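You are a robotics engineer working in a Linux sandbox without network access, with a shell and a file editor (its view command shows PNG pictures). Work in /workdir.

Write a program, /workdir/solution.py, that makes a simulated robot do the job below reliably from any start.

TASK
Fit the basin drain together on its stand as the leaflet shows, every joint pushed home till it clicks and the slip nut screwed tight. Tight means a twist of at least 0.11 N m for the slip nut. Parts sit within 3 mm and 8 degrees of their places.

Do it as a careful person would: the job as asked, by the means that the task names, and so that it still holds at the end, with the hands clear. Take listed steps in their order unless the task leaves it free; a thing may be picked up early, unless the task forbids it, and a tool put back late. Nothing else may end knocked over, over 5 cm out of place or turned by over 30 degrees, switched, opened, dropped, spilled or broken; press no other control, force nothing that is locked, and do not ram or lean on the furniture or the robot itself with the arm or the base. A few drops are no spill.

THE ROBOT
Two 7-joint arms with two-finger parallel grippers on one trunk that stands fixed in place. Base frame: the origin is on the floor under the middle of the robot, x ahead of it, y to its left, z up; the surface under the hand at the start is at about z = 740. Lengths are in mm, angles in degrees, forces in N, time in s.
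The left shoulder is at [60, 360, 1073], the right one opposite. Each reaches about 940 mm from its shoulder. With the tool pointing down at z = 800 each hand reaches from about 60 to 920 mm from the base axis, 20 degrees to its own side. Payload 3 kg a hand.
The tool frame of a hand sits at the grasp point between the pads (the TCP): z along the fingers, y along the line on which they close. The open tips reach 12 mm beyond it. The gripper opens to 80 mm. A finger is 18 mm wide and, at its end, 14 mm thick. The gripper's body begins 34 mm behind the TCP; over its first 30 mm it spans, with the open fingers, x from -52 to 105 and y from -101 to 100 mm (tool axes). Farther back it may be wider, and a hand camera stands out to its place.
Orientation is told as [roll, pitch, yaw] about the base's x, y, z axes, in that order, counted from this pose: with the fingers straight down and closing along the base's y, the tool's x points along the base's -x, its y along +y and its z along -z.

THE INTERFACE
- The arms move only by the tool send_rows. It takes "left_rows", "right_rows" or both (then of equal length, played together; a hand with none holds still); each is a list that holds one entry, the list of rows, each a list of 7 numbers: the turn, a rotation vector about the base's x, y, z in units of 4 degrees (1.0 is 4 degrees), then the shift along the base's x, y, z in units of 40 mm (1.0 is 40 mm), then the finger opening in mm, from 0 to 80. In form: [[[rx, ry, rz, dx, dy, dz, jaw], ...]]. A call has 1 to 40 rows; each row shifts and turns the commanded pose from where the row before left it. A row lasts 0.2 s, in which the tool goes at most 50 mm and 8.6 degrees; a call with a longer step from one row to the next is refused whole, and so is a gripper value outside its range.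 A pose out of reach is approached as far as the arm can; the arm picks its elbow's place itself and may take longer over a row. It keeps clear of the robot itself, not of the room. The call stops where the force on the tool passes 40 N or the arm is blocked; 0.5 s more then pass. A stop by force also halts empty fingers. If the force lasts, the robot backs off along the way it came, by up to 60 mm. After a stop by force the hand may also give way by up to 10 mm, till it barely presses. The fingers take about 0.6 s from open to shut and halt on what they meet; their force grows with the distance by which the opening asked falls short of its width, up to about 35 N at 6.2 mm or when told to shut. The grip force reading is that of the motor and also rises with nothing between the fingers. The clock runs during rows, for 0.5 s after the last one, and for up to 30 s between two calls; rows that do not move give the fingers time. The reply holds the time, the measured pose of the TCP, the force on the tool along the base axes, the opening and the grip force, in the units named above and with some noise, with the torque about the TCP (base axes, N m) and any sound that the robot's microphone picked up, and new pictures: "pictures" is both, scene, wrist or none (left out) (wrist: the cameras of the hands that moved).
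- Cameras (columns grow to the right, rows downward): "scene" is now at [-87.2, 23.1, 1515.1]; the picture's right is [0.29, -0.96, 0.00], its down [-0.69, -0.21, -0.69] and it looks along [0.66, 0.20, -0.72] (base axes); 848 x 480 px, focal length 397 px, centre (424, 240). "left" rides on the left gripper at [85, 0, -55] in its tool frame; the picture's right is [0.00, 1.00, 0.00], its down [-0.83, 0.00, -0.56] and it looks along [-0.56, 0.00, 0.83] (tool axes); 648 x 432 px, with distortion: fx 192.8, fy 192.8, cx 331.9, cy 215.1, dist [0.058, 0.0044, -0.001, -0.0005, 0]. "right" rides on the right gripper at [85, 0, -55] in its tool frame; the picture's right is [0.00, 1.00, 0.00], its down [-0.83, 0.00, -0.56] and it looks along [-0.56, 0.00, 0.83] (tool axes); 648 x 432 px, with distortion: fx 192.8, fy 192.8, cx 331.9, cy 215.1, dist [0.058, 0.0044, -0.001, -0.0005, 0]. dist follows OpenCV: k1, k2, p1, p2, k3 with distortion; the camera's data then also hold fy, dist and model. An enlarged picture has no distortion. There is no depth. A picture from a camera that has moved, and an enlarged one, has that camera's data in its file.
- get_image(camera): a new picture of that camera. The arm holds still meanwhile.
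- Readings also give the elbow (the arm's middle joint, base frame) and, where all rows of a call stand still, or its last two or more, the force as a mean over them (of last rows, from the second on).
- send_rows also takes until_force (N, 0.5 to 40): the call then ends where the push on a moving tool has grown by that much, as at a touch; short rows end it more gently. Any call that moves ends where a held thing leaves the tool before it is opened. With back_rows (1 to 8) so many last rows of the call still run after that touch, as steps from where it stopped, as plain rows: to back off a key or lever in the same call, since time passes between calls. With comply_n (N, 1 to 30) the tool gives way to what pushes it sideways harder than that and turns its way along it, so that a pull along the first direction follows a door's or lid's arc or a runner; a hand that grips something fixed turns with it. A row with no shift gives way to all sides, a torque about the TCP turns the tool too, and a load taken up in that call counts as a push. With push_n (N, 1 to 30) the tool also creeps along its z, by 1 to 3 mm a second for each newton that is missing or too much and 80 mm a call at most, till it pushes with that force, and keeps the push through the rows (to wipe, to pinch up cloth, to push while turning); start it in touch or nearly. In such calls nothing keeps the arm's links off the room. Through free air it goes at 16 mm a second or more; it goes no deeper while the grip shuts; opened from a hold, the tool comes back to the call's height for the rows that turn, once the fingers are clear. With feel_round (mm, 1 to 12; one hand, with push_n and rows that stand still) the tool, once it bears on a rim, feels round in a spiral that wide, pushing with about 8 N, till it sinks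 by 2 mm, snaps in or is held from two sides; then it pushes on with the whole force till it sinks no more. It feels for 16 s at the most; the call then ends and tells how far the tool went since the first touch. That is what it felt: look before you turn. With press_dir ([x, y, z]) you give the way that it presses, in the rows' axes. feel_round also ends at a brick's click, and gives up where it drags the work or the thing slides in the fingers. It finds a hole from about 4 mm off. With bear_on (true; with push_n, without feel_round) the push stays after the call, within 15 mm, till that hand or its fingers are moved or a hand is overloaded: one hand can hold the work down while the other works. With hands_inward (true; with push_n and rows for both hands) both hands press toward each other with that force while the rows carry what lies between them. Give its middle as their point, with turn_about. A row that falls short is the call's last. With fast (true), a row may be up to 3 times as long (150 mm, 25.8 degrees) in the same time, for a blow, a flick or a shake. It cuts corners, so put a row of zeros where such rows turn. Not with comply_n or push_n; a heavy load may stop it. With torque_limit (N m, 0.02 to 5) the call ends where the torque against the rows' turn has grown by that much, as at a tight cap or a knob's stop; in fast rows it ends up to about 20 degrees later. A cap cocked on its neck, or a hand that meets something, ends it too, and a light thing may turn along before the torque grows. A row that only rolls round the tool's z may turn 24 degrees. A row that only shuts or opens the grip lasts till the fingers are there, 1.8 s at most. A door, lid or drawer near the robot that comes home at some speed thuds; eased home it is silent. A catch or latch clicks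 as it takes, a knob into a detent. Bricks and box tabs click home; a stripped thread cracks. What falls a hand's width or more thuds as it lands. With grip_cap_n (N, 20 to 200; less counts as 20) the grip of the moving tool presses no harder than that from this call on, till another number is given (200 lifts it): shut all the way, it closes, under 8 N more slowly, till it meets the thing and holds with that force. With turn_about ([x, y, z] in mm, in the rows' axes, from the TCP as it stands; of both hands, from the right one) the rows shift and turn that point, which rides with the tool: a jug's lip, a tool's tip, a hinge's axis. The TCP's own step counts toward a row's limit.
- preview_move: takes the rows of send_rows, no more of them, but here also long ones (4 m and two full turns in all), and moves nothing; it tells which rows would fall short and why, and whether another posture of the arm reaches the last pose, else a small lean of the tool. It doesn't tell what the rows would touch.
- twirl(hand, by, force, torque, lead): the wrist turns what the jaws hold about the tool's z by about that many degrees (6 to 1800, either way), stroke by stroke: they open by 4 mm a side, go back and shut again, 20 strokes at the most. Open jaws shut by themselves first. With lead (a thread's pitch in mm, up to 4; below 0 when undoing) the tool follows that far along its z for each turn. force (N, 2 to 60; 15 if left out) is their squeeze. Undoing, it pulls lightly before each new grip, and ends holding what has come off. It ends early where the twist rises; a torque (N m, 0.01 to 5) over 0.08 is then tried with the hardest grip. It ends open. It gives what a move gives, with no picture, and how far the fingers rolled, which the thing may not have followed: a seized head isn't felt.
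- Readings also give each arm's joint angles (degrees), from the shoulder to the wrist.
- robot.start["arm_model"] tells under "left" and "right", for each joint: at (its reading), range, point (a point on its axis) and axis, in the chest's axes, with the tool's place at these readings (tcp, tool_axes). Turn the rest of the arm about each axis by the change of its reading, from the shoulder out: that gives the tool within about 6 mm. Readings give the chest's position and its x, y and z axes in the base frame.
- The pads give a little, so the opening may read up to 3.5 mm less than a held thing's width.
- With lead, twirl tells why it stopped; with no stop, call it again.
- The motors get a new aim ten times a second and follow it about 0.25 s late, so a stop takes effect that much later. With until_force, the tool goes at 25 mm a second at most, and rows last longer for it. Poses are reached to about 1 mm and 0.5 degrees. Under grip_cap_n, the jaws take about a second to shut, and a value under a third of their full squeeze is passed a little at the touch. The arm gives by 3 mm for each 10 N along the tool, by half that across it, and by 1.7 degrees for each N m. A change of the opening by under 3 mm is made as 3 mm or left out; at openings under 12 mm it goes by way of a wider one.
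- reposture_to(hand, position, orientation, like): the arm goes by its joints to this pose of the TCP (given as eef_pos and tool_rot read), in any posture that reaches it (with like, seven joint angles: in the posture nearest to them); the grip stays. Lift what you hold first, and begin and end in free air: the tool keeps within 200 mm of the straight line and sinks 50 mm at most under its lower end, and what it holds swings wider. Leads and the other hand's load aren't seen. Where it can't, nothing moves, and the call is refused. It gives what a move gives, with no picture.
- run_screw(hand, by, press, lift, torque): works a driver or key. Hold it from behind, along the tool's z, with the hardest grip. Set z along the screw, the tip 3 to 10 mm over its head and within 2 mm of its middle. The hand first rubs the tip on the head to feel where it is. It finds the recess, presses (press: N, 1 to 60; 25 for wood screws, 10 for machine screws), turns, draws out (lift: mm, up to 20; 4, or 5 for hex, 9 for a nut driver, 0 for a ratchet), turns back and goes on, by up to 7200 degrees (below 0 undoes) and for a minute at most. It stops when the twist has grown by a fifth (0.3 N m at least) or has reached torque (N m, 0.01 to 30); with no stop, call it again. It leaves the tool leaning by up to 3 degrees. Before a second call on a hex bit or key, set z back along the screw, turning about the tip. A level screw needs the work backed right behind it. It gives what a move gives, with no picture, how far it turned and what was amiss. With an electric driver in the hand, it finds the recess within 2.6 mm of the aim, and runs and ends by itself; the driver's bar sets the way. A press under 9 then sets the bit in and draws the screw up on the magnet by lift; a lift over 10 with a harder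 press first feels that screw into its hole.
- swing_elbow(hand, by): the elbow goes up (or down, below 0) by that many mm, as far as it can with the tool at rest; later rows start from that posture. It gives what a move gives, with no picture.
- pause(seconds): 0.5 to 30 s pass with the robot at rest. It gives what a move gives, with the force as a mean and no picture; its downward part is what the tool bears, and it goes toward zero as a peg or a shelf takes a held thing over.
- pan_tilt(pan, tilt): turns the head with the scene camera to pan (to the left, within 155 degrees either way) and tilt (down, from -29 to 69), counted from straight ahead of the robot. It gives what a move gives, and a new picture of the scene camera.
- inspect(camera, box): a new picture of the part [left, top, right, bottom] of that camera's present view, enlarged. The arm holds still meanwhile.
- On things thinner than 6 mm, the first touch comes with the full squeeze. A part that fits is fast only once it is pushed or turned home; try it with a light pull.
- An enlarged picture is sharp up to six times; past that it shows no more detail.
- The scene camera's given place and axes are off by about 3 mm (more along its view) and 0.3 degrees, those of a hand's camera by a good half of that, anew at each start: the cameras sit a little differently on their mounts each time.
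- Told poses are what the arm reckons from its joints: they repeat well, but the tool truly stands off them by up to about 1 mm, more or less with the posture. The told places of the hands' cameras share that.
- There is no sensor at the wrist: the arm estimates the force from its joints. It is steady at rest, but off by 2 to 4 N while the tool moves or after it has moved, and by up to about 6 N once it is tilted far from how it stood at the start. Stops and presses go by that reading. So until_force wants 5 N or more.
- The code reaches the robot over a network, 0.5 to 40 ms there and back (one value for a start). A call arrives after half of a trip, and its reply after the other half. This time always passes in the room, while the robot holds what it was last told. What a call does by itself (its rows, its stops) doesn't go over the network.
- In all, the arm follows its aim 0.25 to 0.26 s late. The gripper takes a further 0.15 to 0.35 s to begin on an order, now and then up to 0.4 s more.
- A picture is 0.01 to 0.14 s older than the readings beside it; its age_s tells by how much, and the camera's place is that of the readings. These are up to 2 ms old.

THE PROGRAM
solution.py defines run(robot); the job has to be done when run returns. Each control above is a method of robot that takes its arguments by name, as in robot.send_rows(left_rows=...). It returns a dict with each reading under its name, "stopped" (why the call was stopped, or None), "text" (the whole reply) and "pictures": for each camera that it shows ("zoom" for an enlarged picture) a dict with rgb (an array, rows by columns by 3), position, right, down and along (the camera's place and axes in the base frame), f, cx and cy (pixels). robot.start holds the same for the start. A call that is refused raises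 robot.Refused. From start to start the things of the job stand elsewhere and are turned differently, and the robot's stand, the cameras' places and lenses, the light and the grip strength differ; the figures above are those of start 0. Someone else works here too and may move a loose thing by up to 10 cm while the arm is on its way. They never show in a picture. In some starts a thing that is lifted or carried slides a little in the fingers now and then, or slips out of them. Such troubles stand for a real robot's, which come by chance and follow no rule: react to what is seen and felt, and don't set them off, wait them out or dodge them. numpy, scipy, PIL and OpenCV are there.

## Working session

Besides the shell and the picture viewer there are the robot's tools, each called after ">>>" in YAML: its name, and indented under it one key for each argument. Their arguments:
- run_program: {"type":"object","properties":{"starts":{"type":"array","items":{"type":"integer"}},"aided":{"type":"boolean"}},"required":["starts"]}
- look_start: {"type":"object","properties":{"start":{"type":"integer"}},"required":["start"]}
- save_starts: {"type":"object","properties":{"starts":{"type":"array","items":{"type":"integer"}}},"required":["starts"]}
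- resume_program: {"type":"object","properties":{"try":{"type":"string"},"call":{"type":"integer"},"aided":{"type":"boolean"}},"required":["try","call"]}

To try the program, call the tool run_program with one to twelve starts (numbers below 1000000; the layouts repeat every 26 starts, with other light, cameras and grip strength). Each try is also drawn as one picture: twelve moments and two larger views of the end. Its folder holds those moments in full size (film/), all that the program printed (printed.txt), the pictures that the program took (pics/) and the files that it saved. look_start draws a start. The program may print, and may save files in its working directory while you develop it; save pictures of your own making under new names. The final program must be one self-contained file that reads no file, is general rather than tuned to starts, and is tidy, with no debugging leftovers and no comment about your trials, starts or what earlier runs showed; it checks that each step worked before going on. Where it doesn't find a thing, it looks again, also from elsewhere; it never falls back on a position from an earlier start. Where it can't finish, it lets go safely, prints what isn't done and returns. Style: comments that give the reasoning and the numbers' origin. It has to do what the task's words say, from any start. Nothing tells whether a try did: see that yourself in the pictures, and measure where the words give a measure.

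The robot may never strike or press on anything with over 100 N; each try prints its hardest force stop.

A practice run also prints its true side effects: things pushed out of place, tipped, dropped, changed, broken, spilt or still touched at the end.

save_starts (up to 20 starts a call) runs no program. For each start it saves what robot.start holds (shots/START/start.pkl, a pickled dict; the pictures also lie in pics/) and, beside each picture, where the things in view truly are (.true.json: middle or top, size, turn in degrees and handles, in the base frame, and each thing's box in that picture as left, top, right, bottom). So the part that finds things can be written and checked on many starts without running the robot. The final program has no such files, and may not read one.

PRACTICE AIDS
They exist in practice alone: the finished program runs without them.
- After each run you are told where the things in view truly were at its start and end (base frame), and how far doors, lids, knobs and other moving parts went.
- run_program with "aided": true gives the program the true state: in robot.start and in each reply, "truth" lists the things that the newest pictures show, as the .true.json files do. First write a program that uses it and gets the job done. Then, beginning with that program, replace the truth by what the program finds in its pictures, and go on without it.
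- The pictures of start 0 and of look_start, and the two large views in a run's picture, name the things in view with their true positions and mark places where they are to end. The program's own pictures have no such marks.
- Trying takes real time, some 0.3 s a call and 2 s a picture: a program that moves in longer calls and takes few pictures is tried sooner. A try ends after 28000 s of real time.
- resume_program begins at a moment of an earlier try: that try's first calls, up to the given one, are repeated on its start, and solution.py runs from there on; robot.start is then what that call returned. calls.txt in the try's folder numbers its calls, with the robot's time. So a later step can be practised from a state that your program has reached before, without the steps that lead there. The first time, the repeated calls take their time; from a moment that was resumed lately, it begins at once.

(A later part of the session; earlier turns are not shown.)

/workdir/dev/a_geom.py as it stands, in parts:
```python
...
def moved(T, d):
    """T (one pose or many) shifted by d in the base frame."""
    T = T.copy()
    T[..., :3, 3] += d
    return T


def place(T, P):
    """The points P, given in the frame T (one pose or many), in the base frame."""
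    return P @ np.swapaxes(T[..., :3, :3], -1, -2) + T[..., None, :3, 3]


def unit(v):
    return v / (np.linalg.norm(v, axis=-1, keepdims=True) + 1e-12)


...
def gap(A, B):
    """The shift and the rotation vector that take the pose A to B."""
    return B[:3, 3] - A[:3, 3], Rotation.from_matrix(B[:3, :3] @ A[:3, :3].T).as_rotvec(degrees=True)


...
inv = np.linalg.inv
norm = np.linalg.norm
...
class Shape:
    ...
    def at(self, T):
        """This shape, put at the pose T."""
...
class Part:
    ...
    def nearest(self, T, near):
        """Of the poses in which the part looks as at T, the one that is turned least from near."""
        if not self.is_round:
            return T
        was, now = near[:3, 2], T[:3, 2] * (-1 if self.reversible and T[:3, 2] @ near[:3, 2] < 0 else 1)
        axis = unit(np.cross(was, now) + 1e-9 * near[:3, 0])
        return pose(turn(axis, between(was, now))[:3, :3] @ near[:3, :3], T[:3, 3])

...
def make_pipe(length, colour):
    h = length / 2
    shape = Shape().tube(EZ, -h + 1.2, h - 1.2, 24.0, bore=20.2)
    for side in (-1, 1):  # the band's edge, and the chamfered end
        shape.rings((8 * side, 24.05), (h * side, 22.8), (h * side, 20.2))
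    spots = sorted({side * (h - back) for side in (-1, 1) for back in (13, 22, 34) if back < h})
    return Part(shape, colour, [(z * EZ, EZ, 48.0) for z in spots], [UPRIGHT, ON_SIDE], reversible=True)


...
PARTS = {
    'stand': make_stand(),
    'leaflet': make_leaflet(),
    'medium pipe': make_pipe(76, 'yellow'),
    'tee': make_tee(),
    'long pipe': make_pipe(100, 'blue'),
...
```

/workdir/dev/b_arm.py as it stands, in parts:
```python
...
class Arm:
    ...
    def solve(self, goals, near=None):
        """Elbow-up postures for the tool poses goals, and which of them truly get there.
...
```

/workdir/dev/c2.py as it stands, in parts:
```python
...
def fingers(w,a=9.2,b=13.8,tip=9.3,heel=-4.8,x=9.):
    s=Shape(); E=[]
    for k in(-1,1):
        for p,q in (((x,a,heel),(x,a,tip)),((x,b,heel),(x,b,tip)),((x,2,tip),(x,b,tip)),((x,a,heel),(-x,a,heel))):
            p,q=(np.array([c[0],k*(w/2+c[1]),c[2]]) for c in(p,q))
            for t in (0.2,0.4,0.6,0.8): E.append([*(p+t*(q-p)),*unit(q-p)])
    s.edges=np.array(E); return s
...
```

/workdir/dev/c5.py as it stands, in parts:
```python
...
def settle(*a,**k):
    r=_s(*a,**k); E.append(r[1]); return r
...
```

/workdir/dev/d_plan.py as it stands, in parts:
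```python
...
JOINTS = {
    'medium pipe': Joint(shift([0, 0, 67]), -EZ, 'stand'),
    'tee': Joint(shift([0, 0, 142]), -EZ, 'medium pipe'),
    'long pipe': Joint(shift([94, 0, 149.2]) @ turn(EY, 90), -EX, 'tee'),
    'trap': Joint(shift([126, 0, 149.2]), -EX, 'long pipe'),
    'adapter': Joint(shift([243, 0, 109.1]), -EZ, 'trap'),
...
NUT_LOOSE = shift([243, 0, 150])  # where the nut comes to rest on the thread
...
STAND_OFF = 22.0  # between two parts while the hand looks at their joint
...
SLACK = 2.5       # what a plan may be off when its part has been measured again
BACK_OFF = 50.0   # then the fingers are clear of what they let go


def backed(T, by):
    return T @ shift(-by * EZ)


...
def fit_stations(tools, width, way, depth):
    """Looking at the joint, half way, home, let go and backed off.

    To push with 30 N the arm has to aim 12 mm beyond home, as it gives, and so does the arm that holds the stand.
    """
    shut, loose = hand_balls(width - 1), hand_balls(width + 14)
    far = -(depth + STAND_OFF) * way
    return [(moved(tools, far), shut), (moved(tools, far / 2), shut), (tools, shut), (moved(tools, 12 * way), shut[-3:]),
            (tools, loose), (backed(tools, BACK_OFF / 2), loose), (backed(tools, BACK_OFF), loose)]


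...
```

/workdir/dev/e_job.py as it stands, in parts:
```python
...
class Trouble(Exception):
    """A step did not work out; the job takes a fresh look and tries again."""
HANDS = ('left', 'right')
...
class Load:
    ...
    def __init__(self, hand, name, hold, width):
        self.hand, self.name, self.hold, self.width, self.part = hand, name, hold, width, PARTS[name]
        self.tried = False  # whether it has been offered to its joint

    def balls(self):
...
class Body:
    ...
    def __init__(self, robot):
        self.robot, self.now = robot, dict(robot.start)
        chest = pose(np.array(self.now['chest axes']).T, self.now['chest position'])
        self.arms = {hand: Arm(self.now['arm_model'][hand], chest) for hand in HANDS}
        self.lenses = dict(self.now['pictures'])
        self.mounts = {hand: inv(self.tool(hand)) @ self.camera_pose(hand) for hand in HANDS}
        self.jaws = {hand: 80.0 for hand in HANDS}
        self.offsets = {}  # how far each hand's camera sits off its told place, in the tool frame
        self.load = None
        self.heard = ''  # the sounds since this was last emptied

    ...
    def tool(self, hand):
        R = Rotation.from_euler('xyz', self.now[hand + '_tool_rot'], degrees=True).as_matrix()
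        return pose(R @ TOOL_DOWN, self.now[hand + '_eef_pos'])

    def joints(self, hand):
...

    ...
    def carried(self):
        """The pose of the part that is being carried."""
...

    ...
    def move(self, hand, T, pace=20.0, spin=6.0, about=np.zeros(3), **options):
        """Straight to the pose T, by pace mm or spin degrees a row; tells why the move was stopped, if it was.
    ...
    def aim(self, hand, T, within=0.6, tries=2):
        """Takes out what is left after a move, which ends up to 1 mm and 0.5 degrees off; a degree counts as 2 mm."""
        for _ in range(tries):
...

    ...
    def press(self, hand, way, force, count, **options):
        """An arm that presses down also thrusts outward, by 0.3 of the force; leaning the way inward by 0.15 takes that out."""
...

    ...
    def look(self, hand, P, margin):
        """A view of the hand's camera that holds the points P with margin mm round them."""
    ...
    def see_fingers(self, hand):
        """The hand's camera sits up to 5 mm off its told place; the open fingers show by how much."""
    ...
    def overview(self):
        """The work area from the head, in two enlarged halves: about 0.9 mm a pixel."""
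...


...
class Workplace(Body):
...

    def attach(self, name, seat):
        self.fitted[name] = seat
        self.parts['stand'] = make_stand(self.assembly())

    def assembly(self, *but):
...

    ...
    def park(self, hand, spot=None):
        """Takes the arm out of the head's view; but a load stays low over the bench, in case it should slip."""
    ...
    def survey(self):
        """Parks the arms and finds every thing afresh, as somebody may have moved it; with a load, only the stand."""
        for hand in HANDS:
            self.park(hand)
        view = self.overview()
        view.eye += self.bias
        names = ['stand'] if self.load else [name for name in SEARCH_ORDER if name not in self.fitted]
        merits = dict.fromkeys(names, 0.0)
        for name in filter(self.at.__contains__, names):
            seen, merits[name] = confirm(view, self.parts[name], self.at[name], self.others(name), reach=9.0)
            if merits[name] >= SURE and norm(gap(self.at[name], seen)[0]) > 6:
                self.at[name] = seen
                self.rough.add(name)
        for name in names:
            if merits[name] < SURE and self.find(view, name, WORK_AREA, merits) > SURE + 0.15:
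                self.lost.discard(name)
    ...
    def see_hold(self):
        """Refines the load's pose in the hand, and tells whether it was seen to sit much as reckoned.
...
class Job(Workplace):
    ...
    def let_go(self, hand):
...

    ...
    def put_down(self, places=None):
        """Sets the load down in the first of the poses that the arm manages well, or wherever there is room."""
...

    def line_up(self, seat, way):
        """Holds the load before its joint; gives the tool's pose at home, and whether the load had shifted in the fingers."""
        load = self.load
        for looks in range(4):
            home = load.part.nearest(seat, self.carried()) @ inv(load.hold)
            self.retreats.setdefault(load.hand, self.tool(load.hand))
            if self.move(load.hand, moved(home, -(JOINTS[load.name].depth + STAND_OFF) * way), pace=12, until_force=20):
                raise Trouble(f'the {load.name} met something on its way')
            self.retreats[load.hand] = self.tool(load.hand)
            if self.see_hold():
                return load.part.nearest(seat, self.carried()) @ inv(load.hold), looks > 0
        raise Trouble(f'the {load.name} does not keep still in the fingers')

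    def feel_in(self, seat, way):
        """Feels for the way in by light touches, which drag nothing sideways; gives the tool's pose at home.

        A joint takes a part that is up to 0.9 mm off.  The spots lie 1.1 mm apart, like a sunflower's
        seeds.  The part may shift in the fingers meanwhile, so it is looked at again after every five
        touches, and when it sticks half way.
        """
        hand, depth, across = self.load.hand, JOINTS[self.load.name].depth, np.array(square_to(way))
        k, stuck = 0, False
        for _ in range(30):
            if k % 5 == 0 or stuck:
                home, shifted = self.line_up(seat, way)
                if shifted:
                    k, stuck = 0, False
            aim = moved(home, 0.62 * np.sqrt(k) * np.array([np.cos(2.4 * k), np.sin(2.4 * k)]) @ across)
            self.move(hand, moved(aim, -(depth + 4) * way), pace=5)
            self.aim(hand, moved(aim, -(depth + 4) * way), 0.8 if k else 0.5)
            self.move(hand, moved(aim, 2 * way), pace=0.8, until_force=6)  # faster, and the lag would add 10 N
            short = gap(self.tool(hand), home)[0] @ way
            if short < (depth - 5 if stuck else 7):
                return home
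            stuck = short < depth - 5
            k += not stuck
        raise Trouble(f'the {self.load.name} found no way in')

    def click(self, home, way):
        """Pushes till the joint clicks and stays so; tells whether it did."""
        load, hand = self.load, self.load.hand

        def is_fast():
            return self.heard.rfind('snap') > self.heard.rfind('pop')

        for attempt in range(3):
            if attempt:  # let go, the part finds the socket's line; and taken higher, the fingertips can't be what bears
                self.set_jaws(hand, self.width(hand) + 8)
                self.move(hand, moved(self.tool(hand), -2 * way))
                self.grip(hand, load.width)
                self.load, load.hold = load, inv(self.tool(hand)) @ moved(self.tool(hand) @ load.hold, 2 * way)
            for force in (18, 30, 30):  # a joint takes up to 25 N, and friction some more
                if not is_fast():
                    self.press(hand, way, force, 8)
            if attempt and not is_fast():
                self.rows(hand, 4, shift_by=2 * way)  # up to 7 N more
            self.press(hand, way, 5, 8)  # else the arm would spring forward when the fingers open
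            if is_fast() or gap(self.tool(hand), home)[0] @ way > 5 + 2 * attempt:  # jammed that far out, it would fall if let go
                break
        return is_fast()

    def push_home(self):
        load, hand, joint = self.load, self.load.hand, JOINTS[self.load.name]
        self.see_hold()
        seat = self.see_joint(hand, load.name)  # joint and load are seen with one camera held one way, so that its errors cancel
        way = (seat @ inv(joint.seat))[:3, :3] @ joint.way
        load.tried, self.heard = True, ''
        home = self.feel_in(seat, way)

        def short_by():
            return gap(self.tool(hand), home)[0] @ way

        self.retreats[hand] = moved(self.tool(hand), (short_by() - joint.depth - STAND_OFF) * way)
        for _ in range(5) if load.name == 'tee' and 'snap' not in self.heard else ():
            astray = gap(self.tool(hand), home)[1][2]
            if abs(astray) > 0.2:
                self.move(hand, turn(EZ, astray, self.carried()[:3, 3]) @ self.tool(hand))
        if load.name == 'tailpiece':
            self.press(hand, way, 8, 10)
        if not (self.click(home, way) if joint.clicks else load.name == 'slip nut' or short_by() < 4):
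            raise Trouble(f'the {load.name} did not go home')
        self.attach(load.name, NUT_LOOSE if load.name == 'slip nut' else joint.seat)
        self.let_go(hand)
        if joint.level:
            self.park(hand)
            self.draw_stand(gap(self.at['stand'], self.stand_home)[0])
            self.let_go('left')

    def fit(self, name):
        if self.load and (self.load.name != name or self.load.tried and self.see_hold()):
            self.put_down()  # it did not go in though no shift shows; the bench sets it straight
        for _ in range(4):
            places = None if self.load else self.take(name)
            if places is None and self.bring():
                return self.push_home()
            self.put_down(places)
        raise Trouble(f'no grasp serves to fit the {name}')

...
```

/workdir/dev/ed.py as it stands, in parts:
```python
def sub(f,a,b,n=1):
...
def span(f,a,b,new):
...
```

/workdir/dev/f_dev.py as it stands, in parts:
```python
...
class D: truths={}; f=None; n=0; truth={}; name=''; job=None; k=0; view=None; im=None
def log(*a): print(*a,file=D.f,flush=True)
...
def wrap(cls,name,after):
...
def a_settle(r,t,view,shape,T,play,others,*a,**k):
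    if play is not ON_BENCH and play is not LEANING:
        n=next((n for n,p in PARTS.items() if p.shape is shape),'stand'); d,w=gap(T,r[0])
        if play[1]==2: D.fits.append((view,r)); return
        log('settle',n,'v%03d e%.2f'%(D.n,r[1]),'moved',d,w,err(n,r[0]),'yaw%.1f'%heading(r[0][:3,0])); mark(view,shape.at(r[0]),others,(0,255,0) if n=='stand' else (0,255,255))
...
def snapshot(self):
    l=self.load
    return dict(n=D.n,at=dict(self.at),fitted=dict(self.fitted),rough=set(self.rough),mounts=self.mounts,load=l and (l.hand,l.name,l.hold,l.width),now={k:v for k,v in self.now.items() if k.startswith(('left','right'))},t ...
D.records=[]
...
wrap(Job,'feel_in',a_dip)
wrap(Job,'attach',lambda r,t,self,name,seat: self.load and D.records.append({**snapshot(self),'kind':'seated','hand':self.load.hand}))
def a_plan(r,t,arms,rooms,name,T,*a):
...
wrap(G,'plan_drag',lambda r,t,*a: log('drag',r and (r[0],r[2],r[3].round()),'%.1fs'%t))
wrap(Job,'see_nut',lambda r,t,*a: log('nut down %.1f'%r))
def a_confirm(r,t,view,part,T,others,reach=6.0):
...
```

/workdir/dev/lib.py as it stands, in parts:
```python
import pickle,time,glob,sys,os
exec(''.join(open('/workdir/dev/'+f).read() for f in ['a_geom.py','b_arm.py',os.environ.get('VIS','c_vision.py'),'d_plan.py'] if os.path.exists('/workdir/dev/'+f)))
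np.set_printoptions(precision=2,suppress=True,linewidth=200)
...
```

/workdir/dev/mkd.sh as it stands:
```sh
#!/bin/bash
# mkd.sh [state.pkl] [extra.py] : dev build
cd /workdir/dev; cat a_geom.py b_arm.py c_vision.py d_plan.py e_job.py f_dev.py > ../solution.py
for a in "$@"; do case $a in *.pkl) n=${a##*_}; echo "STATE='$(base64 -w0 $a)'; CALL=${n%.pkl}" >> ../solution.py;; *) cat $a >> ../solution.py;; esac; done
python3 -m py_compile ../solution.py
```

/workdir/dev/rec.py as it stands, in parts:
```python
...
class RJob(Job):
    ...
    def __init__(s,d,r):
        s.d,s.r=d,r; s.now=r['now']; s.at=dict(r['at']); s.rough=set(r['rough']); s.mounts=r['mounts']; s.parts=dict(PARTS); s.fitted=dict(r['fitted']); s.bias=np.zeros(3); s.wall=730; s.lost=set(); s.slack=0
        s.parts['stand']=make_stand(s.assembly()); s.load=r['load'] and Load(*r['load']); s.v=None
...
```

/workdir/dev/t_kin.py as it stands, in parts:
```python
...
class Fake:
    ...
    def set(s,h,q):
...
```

```bash
cd /workdir/dev; grep -n "see_fingers\|offsets" e_job.py; cat t_kin.py | head -90; cat s1.py
```

```text
38:        self.offsets = {}  # how far each hand's camera sits off its told place, in the tool frame
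150:        view.eye += self.tool(hand)[:3, :3] @ self.offsets.get(hand, np.zeros(3))
153:    def see_fingers(self, hand):
162:            self.offsets[hand] = -(inv(tool) @ T)[:3, 3]
from t_plan import *
import resource,warnings; warnings.simplefilter('ignore')
exec(open('e_job.py').read())
class Fake:
    class Refused(Exception): pass
    def __init__(s,st):
        s.start=st; s.now=dict(st); chest=pose(np.array(st['chest axes']).T,st['chest position']); s.A={h:Arm(st['arm_model'][h],chest) for h in HANDS}; s.n=0; s.job=None; s.want=50; s.turned=0
    def set(s,h,q):
        T=s.A[h].chain(np.array(q)[None])[0][0]; s.now[h+'_joint angles']=list(q); s.now[h+'_eef_pos']=T[:3,3]
        s.now[h+'_tool_rot']=Rotation.from_matrix(T[:3,:3]@TOOL_DOWN).as_euler('xyz',degrees=True); s.n+=1
        return {**s.now,'stopped':None,'text':'heard: snap'}
    def reposture_to(s,hand,position,orientation,like): return s.set(hand,like)
    def send_rows(s,turn_about=(0,0,0),torque_limit=None,**k):
        h='left' if 'left_rows' in k else 'right'; rows=np.array(k[h+'_rows'][0]); q=np.array(s.now[h+'_joint angles'],float); T=s.A[h].chain(q[None])[0][0]
        s.now[h+'_grip_width']=rows[-1,6] or s.want; ab=T[:3,:3].T@np.array(turn_about,float)
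        if torque_limit:
            s.turned+=1
            if s.turned>2: return {**s.set(h,q),'stopped':'torque'}
        for r in rows:
            T=moved(turn(r[:3]*4,1,T[:3,3]+T[:3,:3]@ab)@T,r[3:6]*40); Q,ok=s.A[h].solve(T[None],q); q=Q[0]
        if not ok[0]: OUT.append('(unreached)')
        return s.set(h,q)
OUT=[]
def wrap(cls,name,after):
    old=getattr(cls,name) if isinstance(cls,type) else cls[name]
    def new(*a,**k):
        r=old(*a,**k); after(r,*a,**k); return r
    if isinstance(cls,type): setattr(cls,name,new)
    else: cls[name]=new
wrap(globals(),'plan_pick',lambda p,arms,rooms,n,T,*a: OUT.append('%s:%s'%(n[:3],'%s%s'%(p[0][0],'' if p[3] is None else '>') if p else 'NONE')))
wrap(Job,'draw_stand',lambda r,j,by: norm(by)>20 and OUT.append('d%.0f'%norm(by)))
wrap(globals(),'plan_drag',lambda p,*a,**k: OUT.append('drag:%s'%((p[0],p[2].round().tolist()) if p else 'NONE',)))
wrap(globals(),'plan_strokes',lambda p,*a: OUT.append('str:%s'%('%s%d'%(p[0][0],p[2]) if p else 'NONE')))
class KJob(Job):
    def survey(s):
        for h in HANDS: s.park(h)
    def see_part(s,*a): pass
    def see_stand(s,*a,**k): pass
    def see_hold(s): return True
    def see_joint(s,h,n): return s.at['stand']@JOINTS[n].seat
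    def see_nut(s,h): return 6.5*(s.robot.turned>0)
    def grip(s,h,w): s.robot.want=w-1; Job.grip(s,h,w)
def trial(s,change=None):
    st,at=layout(s); r=Fake(st); j=KJob(r); OUT.clear(); t0=time.time()
    if change: change(at)
    for h in HANDS: j.park(h)
    j.at=at; j.wall={1:830,21:778}.get(s,731); j.front=min(place(T,PARTS[n].skin)[:,0].min() for n,T in at.items()); j.stand_home=at['stand']
    for n in [*list(JOINTS)[:7],'tighten',*list(JOINTS)[7:]]:
        tr=j.persist(j.tighten if n=='tighten' else functools.partial(j.fit,n),tries=1)
        if tr:
            OUT.append('<<%s>>'%tr); j.load=None; j.at.pop(n,None); j.back_away()
            if n!='tighten': j.attach(n,NUT_LOOSE if n=='slip nut' else JOINTS[n].seat)
    print(s,' '.join(OUT),'slid%.0f'%norm(gap(j.stand_home,j.at['stand'])[0]),'%d calls %.0fs %dMB'%(r.n,time.time()-t0,resource.getrusage(0).ru_maxrss/1024),flush=True)
if __name__=='__main__':
    for s in map(int,sys.argv[1:]): trial(s)
from rec import *
import collections
g=collections.defaultdict(list); prev=None
for d,r in records('03[01]*'):
    if r['kind']=='see_stand' and r['load'] and r['hand']==r['load'][0]: prev=r
    if r['kind']=='dip':
        j=RJob(d,r); h=r['hand']; n=j.load.name; tool=j.tool(h); way=j.at['stand'][:3,:3]@JOINTS[n].way
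        off=gap(r['home'],tool)[0]; off-=way*(off@way)
        jp=RJob(d,prev); eye=(jp.tool(h)@jp.mounts[h])[:3,3]; m=place(j.at['stand'],JOINTS[n].mouth(PARTS[n])[None])[0]
        s=m-eye; dist=norm(s); s-=way*(s@way); fr=norm(s)/dist; s=unit(s); c=np.cross(way,s)
        e2=(tool@j.mounts[h])[:3,3]; s2=m-e2; s2=unit(s2-way*(s2@way))
        out=unit((tool[:3,3]-[60,360 if h=='left' else -360,0])*[1,1,0])
        g[n].append([off@s,off@c,off@s2,off@np.cross(way,s2),*off,dist,fr])
np.set_printoptions(precision=1)
for n,v in g.items():
    v=np.array(v); print('%-12s'%n,len(v),'mean',v.mean(0),'sd',v.std(0)[:7])
for n in('medium pipe','long pipe','trap','short pipe'): print(n,np.array(g[n])[:,2].round(1).tolist())
```

```bash
cd /workdir/dev; cp e_job.py e_job.old; cat > e1.py <<'E'
from ed import *
f='e_job.py'
sub(f,'''        for hand in HANDS:
            self.park(hand)
        view = self.overview()
''','''        for hand in HANDS:
            self.park(hand)
            if hand not in self.offsets and self.jaws[hand] == 80:
                self.see_fingers(hand)
        view = self.overview()
''')
sub(f,'''        self.tried = False  # whether it has been offered to its joint
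''','''        self.tried, self.failures = False, 0  # whether it has touched its joint, and how often fitting it was broken off
''')
span(f,'    def line_up(self','    def click(self','''    def line_up(self, seat, way):
        """Holds the load before its joint; gives the tool's pose at home, and whether the load had shifted in the fingers."""
        load, hand = self.load, self.load.hand
        for looks in range(4):
            home = load.part.nearest(seat, self.carried()) @ inv(load.hold)
            if not self.arms[hand].solve(moved(home, (GIVE - 2 * SLACK) * way)[None], self.joints(hand))[1][0]:
                raise Trouble(f'the joint is out of reach as the {load.name} sits in the fingers')
            self.retreats.setdefault(hand, self.tool(hand))
            if self.move(hand, moved(home, -(JOINTS[load.name].depth + STAND_OFF) * way), pace=12, until_force=20):
                raise Trouble(f'the {load.name} met something on its way')
            self.retreats[hand] = self.tool(hand)
            if self.see_hold():
                return load.part.nearest(seat, self.carried()) @ inv(load.hold), looks > 0
        raise Trouble(f'the {load.name} does not keep still in the fingers')

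    def feel_in(self, seat, way):
        """Feels for the way in by light touches, which drag nothing sideways; gives the tool's pose at home.

        The part may shift in the fingers meanwhile, so it is looked at again after every five
        touches, and when it sticks half way.
        """
        load, hand, depth = self.load, self.load.hand, JOINTS[self.load.name].depth
        across = unit(np.cross(way, seat[:3, 3] - (self.tool(hand) @ self.mounts[hand])[:3, 3]))
        k, stuck = 0, False
        for _ in TOUCHES:
            if k % 5 == 0 or stuck:
                home, shifted = self.line_up(seat, way)
                if shifted:  # then the last touches told nothing
                    k, stuck = k - 3 if k > 5 else 0, False
            load.tried, aim = True, moved(home, TOUCHES[k] @ [np.cross(across, way), across])
            self.move(hand, moved(aim, -(depth + 4) * way), pace=5)
            self.aim(hand, moved(aim, -(depth + 4) * way), 0.8 if k else 0.5)
            self.move(hand, moved(aim, 2 * way), pace=0.8, until_force=6)  # faster, and the lag would add 10 N
            short = gap(self.tool(hand), home)[0] @ way
            if short < (depth - 5 if stuck else 7):
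                return home
            stuck = short < depth - 5
            k += not stuck
        raise Trouble(f'the {load.name} found no way in')

''')
sub(f,"load.tried, self.heard = True, ''","self.heard = ''")
sub(f,'''        if load.name == 'tailpiece':
            self.press(hand, way, 8, 10)
        if not (self.click(home, way) if joint.clicks else load.name == 'slip nut' or short_by() < 4):
            raise Trouble(f'the {load.name} did not go home')
        self.attach(load.name, NUT_LOOSE if load.name == 'slip nut' else joint.seat)
        self.let_go(hand)
''','''        if load.name == 'tailpiece':  # it has no click, but a ledge stops it
            self.press(hand, way, 8, 10)
        if not (self.click(home, way) if joint.clicks else load.name == 'slip nut' or abs(short_by()) < 4):
            raise Trouble(f'the {load.name} did not go home')
        self.attach(load.name, NUT_LOOSE if load.name == 'slip nut' else joint.seat)
        self.let_go(hand)
        if load.name == 'tailpiece':
            self.see_tailpiece(hand)
''')
sub(f,'''    def attach(self, name, seat):
        self.fitted[name] = seat
''','''    def attach(self, name, seat):
        """Takes down where a part sits on the stand; None, that it doesn't."""
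        self.fitted = {part: T for part, T in {**self.fitted, name: seat}.items() if T is not None}
''')
sub(f,'''    def fit(self, name):
        if self.load and (self.load.name != name or self.load.tried and self.see_hold()):
            self.put_down()  # it did not go in though no shift shows; the bench sets it straight
''','''    def see_tailpiece(self, hand):
        """Checks that it stands on the ledge; if it stands higher, it is a loose part again."""
        part, seat = PARTS['tailpiece'], self.at['stand'] @ JOINTS['tailpiece'].seat
        view = self.look(hand, place(seat, part.skin), 20)
        rest = self.assembly('tailpiece').at(self.at['stand'])
        T, edges = settle(view, part.shape, seat, (2, 2, 6, 2, 2, 2), rest, 6.0)
        if edges < 0.45 or T[2, 3] > seat[2, 3] + 5:
            self.attach('tailpiece', None)
            if edges >= 0.45:
                self.at['tailpiece'] = T
            raise Trouble('the tailpiece does not stand in the adapter')

    def fit(self, name):
        if self.load:  # if it did not go in though no shift shows, or again and again, the bench sets it straight
            self.load.failures += 1
            if self.load.name != name or self.load.failures > 2 or self.load.tried and self.see_hold():
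                self.put_down()
''')
f='d_plan.py'
sub(f,'''BACK_OFF = 50.0 ''','''GIVE = 15.0       # to push with 30 N an arm has to aim that far beyond home, as it gives, and so does one that holds the stand
BACK_OFF = 50.0 ''')
sub(f,'''    """Looking at the joint, half way, home, let go and backed off.

    To push with 30 N the arm has to aim 12 mm beyond home, as it gives, and so does the arm that holds the stand.
    """
''','''    """Looking at the joint, half way, home, pushing, let go and backed off."""
''')
sub(f,'moved(tools, 12 * way)','moved(tools, GIVE * way)')
sub(f,'''

def backed(T, by):''','''
# Where to feel for a joint, which takes a part that is up to 0.9 mm off: spots 1.25 mm apart, the likeliest first.
# The first number is along the camera's line of sight, where it errs half as much again as across it.
TOUCHES = sorted((1.25 * np.array([i + j / 2, 0.87 * j]) for i in range(-6, 7) for j in range(-3, 4)), key=lambda p: norm(p / [1.5, 1]))[:36]


def backed(T, by):''')
sub('a_geom.py','h - 1.2, 24.0, bore=20.2)','h - 1.2, 24.13, bore=20.2)')
sub('a_geom.py','(8 * side, 24.05)','(8 * side, 24.18)')
sub('t_kin.py','    def see_hold(s): return True','    def see_hold(s): return True\n    def see_tailpiece(s,h): pass')
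sub('rec.py','s.lost=set();','s.lost=set(); s.offsets=r.get("offsets",{});')
sub('f_dev.py','mounts=self.mounts,','mounts=self.mounts,offsets=dict(self.offsets),')
sub('f_dev.py',"if play[1]==2: D.fits.append((view,r)); return","if play[0]==9: return\n        if play[1]==2 and play[2]!=6: D.fits.append((view,r)); return")
sub('f_dev.py',"wrap(Job,'see_nut',","wrap(Body,'see_fingers',lambda r,t,self,hand: log('fingers',hand,self.offsets.get(hand)))\nwrap(Job,'see_nut',")
sub('f_dev.py',"lambda r,t,self,name,seat: self.load and","lambda r,t,self,name,seat: self.load and seat is not None and")
E
python3 e1.py; grep -n "attach" e_job.py; cat both.sh
```

```text
194:    def attach(self, name, seat):
706:        self.attach(load.name, NUT_LOOSE if load.name == 'slip nut' else joint.seat)
722:            self.attach('tailpiece', None)
751:        self.attach('slip nut', shift([*NUT_LOOSE[:2, 3], (inv(self.at['stand']) @ T)[2, 3]]))
#!/bin/bash
export OMP_NUM_THREADS=1; f=$1; shift; l=${@:-$(seq 0 25)}; echo $l | tr ' ' '\n' | xargs -P2 -n1 python3 $f 2>&1 | grep -v "^ \|^Traceback" | sort -n | cut -c1-260
```

```bash
cd /workdir/dev; ./mkd.sh; (nohup ./both.sh t_kin.py > kin.txt 2>&1 &)
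```

```text
(no output)
```

>>> run_program:
  starts: [120,130,131,132,133,134,135,136]
  aided: true

```text
start 120: the program ran to its end; ended at 1113 s after 622 calls; force stops 0; side effects: none; picture: runs/032_start120/film.png
truly, at the start (base frame, mm): drain stand middle [823.0, 186.0, 763.0], turned -82.0 degrees; chrome tailpiece middle [888.0, 616.0, 795.0], turned 35.0 degrees; medium drain pipe middle [672.0, 340.0, 764.0], turned -67.0 degrees; sanitary tee middle [800.0, 477.0, 768.0], turned -122.0 degrees; long drain pipe middle [608.0, 24.0, 764.0], turned 52.0 degrees; drain trap middle [758.0, -139.0, 769.0], turned 177.0 degrees; trap adapter middle [688.0, 244.0, 763.0], turned -99.0 degrees; slip nut middle [761.0, 635.0, 748.0], turned -137.0 degrees; short drain pipe middle [667.0, 150.0, 764.0], turned -138.0 degrees; test cap middle [670.0, 440.0, 750.0], turned 134.0 degrees
truly, at the end (base frame, mm): 
99 the fingers did not close on the part; 115 the part slipped out of the fingers

start 130: the program ran to its end; ended at 893 s after 440 calls; force stops 0; side effects: none; picture: runs/032_start130/film.png
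truly, at the start (base frame, mm): drain stand middle [722.0, 189.0, 763.0], turned -89.0 degrees; chrome tailpiece middle [613.0, 569.0, 795.0], turned 152.0 degrees; medium drain pipe middle [693.0, 446.0, 764.0], turned 127.0 degrees; sanitary tee middle [831.0, 504.0, 768.0], turned -106.0 degrees; long drain pipe middle [575.0, -45.0, 764.0], turned 169.0 degrees; drain trap middle [719.0, -99.0, 769.0], turned 179.0 degrees; trap adapter middle [595.0, 286.0, 763.0], turned 104.0 degrees; slip nut middle [600.0, 382.0, 748.0], turned 31.0 degrees; short drain pipe middle [591.0, 70.0, 764.0], turned 52.0 degrees; test cap middle [586.0, 498.0, 750.0], turned -79.0 degrees
truly, at the end (base frame, mm): drain stand middle [722.0, 191.0, 763.0], turned -89.0 degrees; chrome tailpiece middle [724.0, 49.0, 910.0], turned 75.0 degrees; medium drain pipe middle [720.0, 294.0, 807.0], turned 76.0 degrees; sanitary tee middle [721.0, 277.0, 882.0], turned -89.0 degrees; long drain pipe middle [722.0, 200.0, 889.0], turned -179.0 degrees; drain trap middle [724.0, 95.0, 839.0], turned 13.0 degrees; trap adapter middle [724.0, 50.0, 872.0], turned 102.0 degrees; slip nut middle [724.0, 50.0, 891.0], turned -162.0 degrees; short drain pipe middle [720.0, 294.0, 948.0], turned 75.0 degrees; test cap middle [720.0, 294.0, 971.0], turned -18.0 degrees
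68 the fingers did not close on the part

start 131: the program ran to its end; ended at 950 s after 489 calls; force stops 0; side effects: none; picture: runs/032_start131/film.png
truly, at the start (base frame, mm): drain stand middle [754.0, 287.0, 763.0], turned -84.0 degrees; chrome tailpiece middle [588.0, 522.0, 795.0], turned 72.0 degrees; medium drain pipe middle [693.0, 536.0, 764.0], turned -23.0 degrees; sanitary tee middle [808.0, 553.0, 768.0], turned -36.0 degrees; long drain pipe middle [582.0, 30.0, 764.0], turned -136.0 degrees; drain trap middle [774.0, -23.0, 769.0], turned -175.0 degrees; trap adapter middle [571.0, 360.0, 763.0], turned -67.0 degrees; slip nut middle [654.0, 679.0, 748.0], turned -38.0 degrees; short drain pipe middle [577.0, 166.0, 764.0], turned 102.0 degrees; test cap middle [766.0, 724.0, 750.0], turned 80.0 degrees
truly, at the end (base frame, mm): drain stand middle [754.0, 287.0, 763.0], turned -89.0 degrees; chrome tailpiece middle [758.0, 146.0, 910.0], turned 28.0 degrees; medium drain pipe middle [752.0, 390.0, 807.0], turned 91.0 degrees; sanitary tee middle [752.0, 373.0, 882.0], turned -89.0 degrees; long drain pipe middle [754.0, 296.0, 889.0], turned -179.0 degrees; drain trap middle [755.0, 190.0, 839.0], turned 179.0 degrees; trap adapter middle [757.0, 146.0, 872.0], turned -124.0 degrees; slip nut middle [758.0, 146.0, 891.0], turned -57.0 degrees; short drain pipe middle [752.0, 390.0, 948.0], turned 91.0 degrees; test cap middle [752.0, 390.0, 971.0], turned -34.0 degrees; lead plug middle [578.0, -429.0, 746.0], turned -90.0 degrees; lead plug middle [617.0, -379.0, 746.0], turned -90.0 degrees
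80 the hand met something on its way

start 132: the program ran to its end; ended at 912 s after 460 calls; force stops 0; side effects: none; picture: runs/032_start132/film.png
truly, at the start (base frame, mm): drain stand middle [751.0, 185.0, 763.0], turned -87.0 degrees; chrome tailpiece middle [582.0, 522.0, 795.0], turned -103.0 degrees; medium drain pipe middle [551.0, 190.0, 764.0], turned -167.0 degrees; sanitary tee middle [700.0, 478.0, 768.0], turned 165.0 degrees; long drain pipe middle [597.0, 23.0, 764.0], turned 22.0 degrees; drain trap middle [746.0, -133.0, 769.0], turned -178.0 degrees; trap adapter middle [612.0, 296.0, 763.0], turned 156.0 degrees; slip nut middle [590.0, 386.0, 748.0], turned -119.0 degrees; short drain pipe middle [606.0, -108.0, 764.0], turned 163.0 degrees; test cap middle [604.0, 630.0, 750.0], turned -135.0 degrees; lead plug middle [617.0, -480.0, 746.0], turned -90.0 degrees; lead plug middle [695.0, -480.0, 746.0], turned -90.0 degrees; lead plug middle [656.0, -530.0, 746.0], turned -90.0 degrees; lead plug middle [578.0, -529.0, 746.0], turned -90.0 degrees
truly, at the end (base frame, mm): drain stand middle [753.0, 188.0, 763.0], turned -86.0 degrees; chrome tailpiece middle [764.0, 47.0, 910.0], turned -111.0 degrees; medium drain pipe middle [746.0, 290.0, 807.0], turned 79.0 degrees; sanitary tee middle [747.0, 274.0, 882.0], turned -86.0 degrees; long drain pipe middle [753.0, 197.0, 889.0], turned -176.0 degrees; drain trap middle [760.0, 92.0, 839.0], turned 174.0 degrees; trap adapter middle [764.0, 47.0, 872.0], turned 139.0 degrees; slip nut middle [764.0, 47.0, 891.0], turned -160.0 degrees; short drain pipe middle [746.0, 290.0, 948.0], turned 80.0 degrees; test cap middle [746.0, 290.0, 971.0], turned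 -161.0 degrees
135 the fingers did not close on the part; 197 the fingers did not close on the part

start 133: the program ran to its end; ended at 387 s after 124 calls; force stops 0; side effects: none; picture: runs/032_start133/film.png
truly, at the start (base frame, mm): drain stand middle [725.0, 187.0, 763.0], turned -90.0 degrees; chrome tailpiece middle [873.0, 174.0, 795.0], turned -13.0 degrees; medium drain pipe middle [709.0, 478.0, 764.0], turned 172.0 degrees; sanitary tee middle [597.0, 419.0, 768.0], turned -179.0 degrees; long drain pipe middle [604.0, 213.0, 764.0], turned 122.0 degrees; drain trap middle [677.0, -102.0, 769.0], turned 161.0 degrees; trap adapter middle [616.0, 308.0, 763.0], turned -93.0 degrees; slip nut middle [843.0, 404.0, 748.0], turned -107.0 degrees; short drain pipe middle [608.0, 55.0, 769.0], turned -89.0 degrees; test cap middle [724.0, 575.0, 750.0], turned 33.0 degrees
truly, at the end (base frame, mm): drain stand middle [725.0, 187.0, 763.0], turned -90.0 degrees; chrome tailpiece middle [873.0, 174.0, 795.0], turned -13.0 degrees; medium drain pipe middle [725.0, 290.0, 807.0], turned 90.0 degrees; sanitary tee middle [725.0, 273.0, 882.0], turned -90.0 degrees; long drain pipe middle [915.0, 82.0, 763.0], turned -177.0 degrees; drain trap middle [677.0, -102.0, 769.0], turned 161.0 degrees; trap adapter middle [616.0, 308.0, 763.0], turned -93.0 degrees; slip nut middle [843.0, 404.0, 748.0], turned -107.0 degrees; short drain pipe middle [608.0, 55.0, 769.0], turned -89.0 degrees; test cap middle [724.0, 575.0, 750.0], turned 33.0 degrees
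Stopped, as no way to take the long pipe.  Not done: fit the long pipe; fit the trap; fit the adapter; fit the tailpiece; fit the slip nut; tighten the slip nut; fit the short pipe; fit the cap
103 the long pipe met something on its way; 104 the part slipped out of the fingers; 112 no way to take the long pipe; 114 no way to take the long pipe; 116 no way to take the long pipe; 118 no way to

start 134: the program ran to its end; ended at 1065 s after 600 calls; force stops 0; side effects: none; picture: runs/032_start134/film.png
truly, at the start (base frame, mm): drain stand middle [744.0, 172.0, 763.0], turned -88.0 degrees; chrome tailpiece middle [765.0, 448.0, 795.0], turned -174.0 degrees; medium drain pipe middle [663.0, 557.0, 764.0], turned 147.0 degrees; sanitary tee middle [872.0, 476.0, 768.0], turned 109.0 degrees; long drain pipe middle [577.0, -93.0, 764.0], turned 128.0 degrees; drain trap middle [732.0, -144.0, 769.0], turned -176.0 degrees; trap adapter middle [596.0, 291.0, 763.0], turned 117.0 degrees; slip nut middle [626.0, 399.0, 748.0], turned 145.0 degrees; short drain pipe middle [594.0, 47.0, 764.0], turned 102.0 degrees; test cap middle [575.0, 543.0, 750.0], turned -84.0 degrees; leaflet middle [969.0, 54.0, 873.0], turned -101.0 degrees
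truly, at the end (base frame, mm): drain stand middle [747.0, 177.0, 763.0], turned -88.0 degrees; chrome tailpiece middle [753.0, 35.0, 910.0], turned -67.0 degrees; medium drain pipe middle [742.0, 279.0, 807.0], turned 63.0 degrees; sanitary tee middle [743.0, 262.0, 882.0], turned -87.0 degrees; long drain pipe middle [746.0, 185.0, 889.0], turned -177.0 degrees; drain trap middle [751.0, 80.0, 839.0], turned 166.0 degrees; trap adapter middle [753.0, 35.0, 872.0], turned 135.0 degrees; slip nut middle [753.0, 35.0, 891.0], turned -106.0 degrees; short drain pipe middle [742.0, 279.0, 948.0], turned 78.0 degrees; test cap middle [742.0, 279.0, 971.0], turned 114.0 degrees

start 135: the program ran to its end; ended at 893 s after 455 calls; force stops 0; side effects: none; picture: runs/032_start135/film.png
truly, at the start (base frame, mm): drain stand middle [735.0, 180.0, 763.0], turned -84.0 degrees; chrome tailpiece middle [775.0, 403.0, 795.0], turned 110.0 degrees; medium drain pipe middle [594.0, 553.0, 764.0], turned -174.0 degrees; sanitary tee middle [703.0, 490.0, 768.0], turned 96.0 degrees; long drain pipe middle [584.0, -119.0, 764.0], turned 33.0 degrees; drain trap middle [730.0, -130.0, 769.0], turned -178.0 degrees; trap adapter middle [590.0, 191.0, 763.0], turned -56.0 degrees; slip nut middle [591.0, 326.0, 748.0], turned -67.0 degrees; short drain pipe middle [596.0, 52.0, 764.0], turned 76.0 degrees; test cap middle [695.0, 621.0, 750.0], turned -13.0 degrees
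truly, at the end (base frame, mm): drain stand middle [728.0, 183.0, 763.0], turned -85.0 degrees; chrome tailpiece middle [741.0, 41.0, 910.0], turned -77.0 degrees; medium drain pipe middle [718.0, 285.0, 807.0], turned 140.0 degrees; sanitary tee middle [720.0, 268.0, 882.0], turned -85.0 degrees; long drain pipe middle [727.0, 191.0, 889.0], turned -174.0 degrees; drain trap middle [737.0, 86.0, 839.0], turned 18.0 degrees; trap adapter middle [741.0, 42.0, 872.0], turned -36.0 degrees; slip nut middle [741.0, 42.0, 891.0], turned -166.0 degrees; short drain pipe middle [718.0, 285.0, 948.0], turned 66.0 degrees; test cap middle [718.0, 285.0, 971.0], turned 37.0 degrees
398 the short pipe is not where it was

start 136: the program ran to its end; ended at 1002 s after 512 calls; force stops 0; side effects: none; picture: runs/032_start136/film.png
truly, at the start (base frame, mm): drain stand middle [743.0, 175.0, 763.0], turned -94.0 degrees; chrome tailpiece middle [750.0, 483.0, 795.0], turned -68.0 degrees; medium drain pipe middle [597.0, 305.0, 764.0], turned 35.0 degrees; sanitary tee middle [864.0, 442.0, 768.0], turned 87.0 degrees; long drain pipe middle [572.0, 58.0, 764.0], turned 29.0 degrees; drain trap middle [746.0, -111.0, 769.0], turned 171.0 degrees; trap adapter middle [599.0, 173.0, 763.0], turned -102.0 degrees; slip nut middle [656.0, 407.0, 748.0], turned 84.0 degrees; short drain pipe middle [576.0, -42.0, 764.0], turned 43.0 degrees; test cap middle [562.0, 443.0, 750.0], turned -141.0 degrees; lead plug middle [617.0, -479.0, 746.0], turned -90.0 degrees; lead plug middle [695.0, -479.0, 746.0], turned -90.0 degrees
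truly, at the end (base frame, mm): drain stand middle [743.0, 181.0, 763.0], turned -94.0 degrees; chrome tailpiece middle [734.0, 39.0, 910.0], turned 62.0 degrees; medium drain pipe middle [750.0, 283.0, 807.0], turned 86.0 degrees; sanitary tee middle [749.0, 266.0, 882.0], turned -94.0 degrees; long drain pipe middle [744.0, 189.0, 889.0], turned 176.0 degrees; drain trap middle [735.0, 84.0, 839.0], turned 173.0 degrees; trap adapter middle [733.0, 40.0, 872.0], turned -76.0 degrees; slip nut middle [733.0, 40.0, 891.0], turned -25.0 degrees; short drain pipe middle [750.0, 283.0, 948.0], turned 86.0 degrees; test cap middle [750.0, 283.0, 971.0], turned -160.0 degrees
247 the fingers did not close on the part
```

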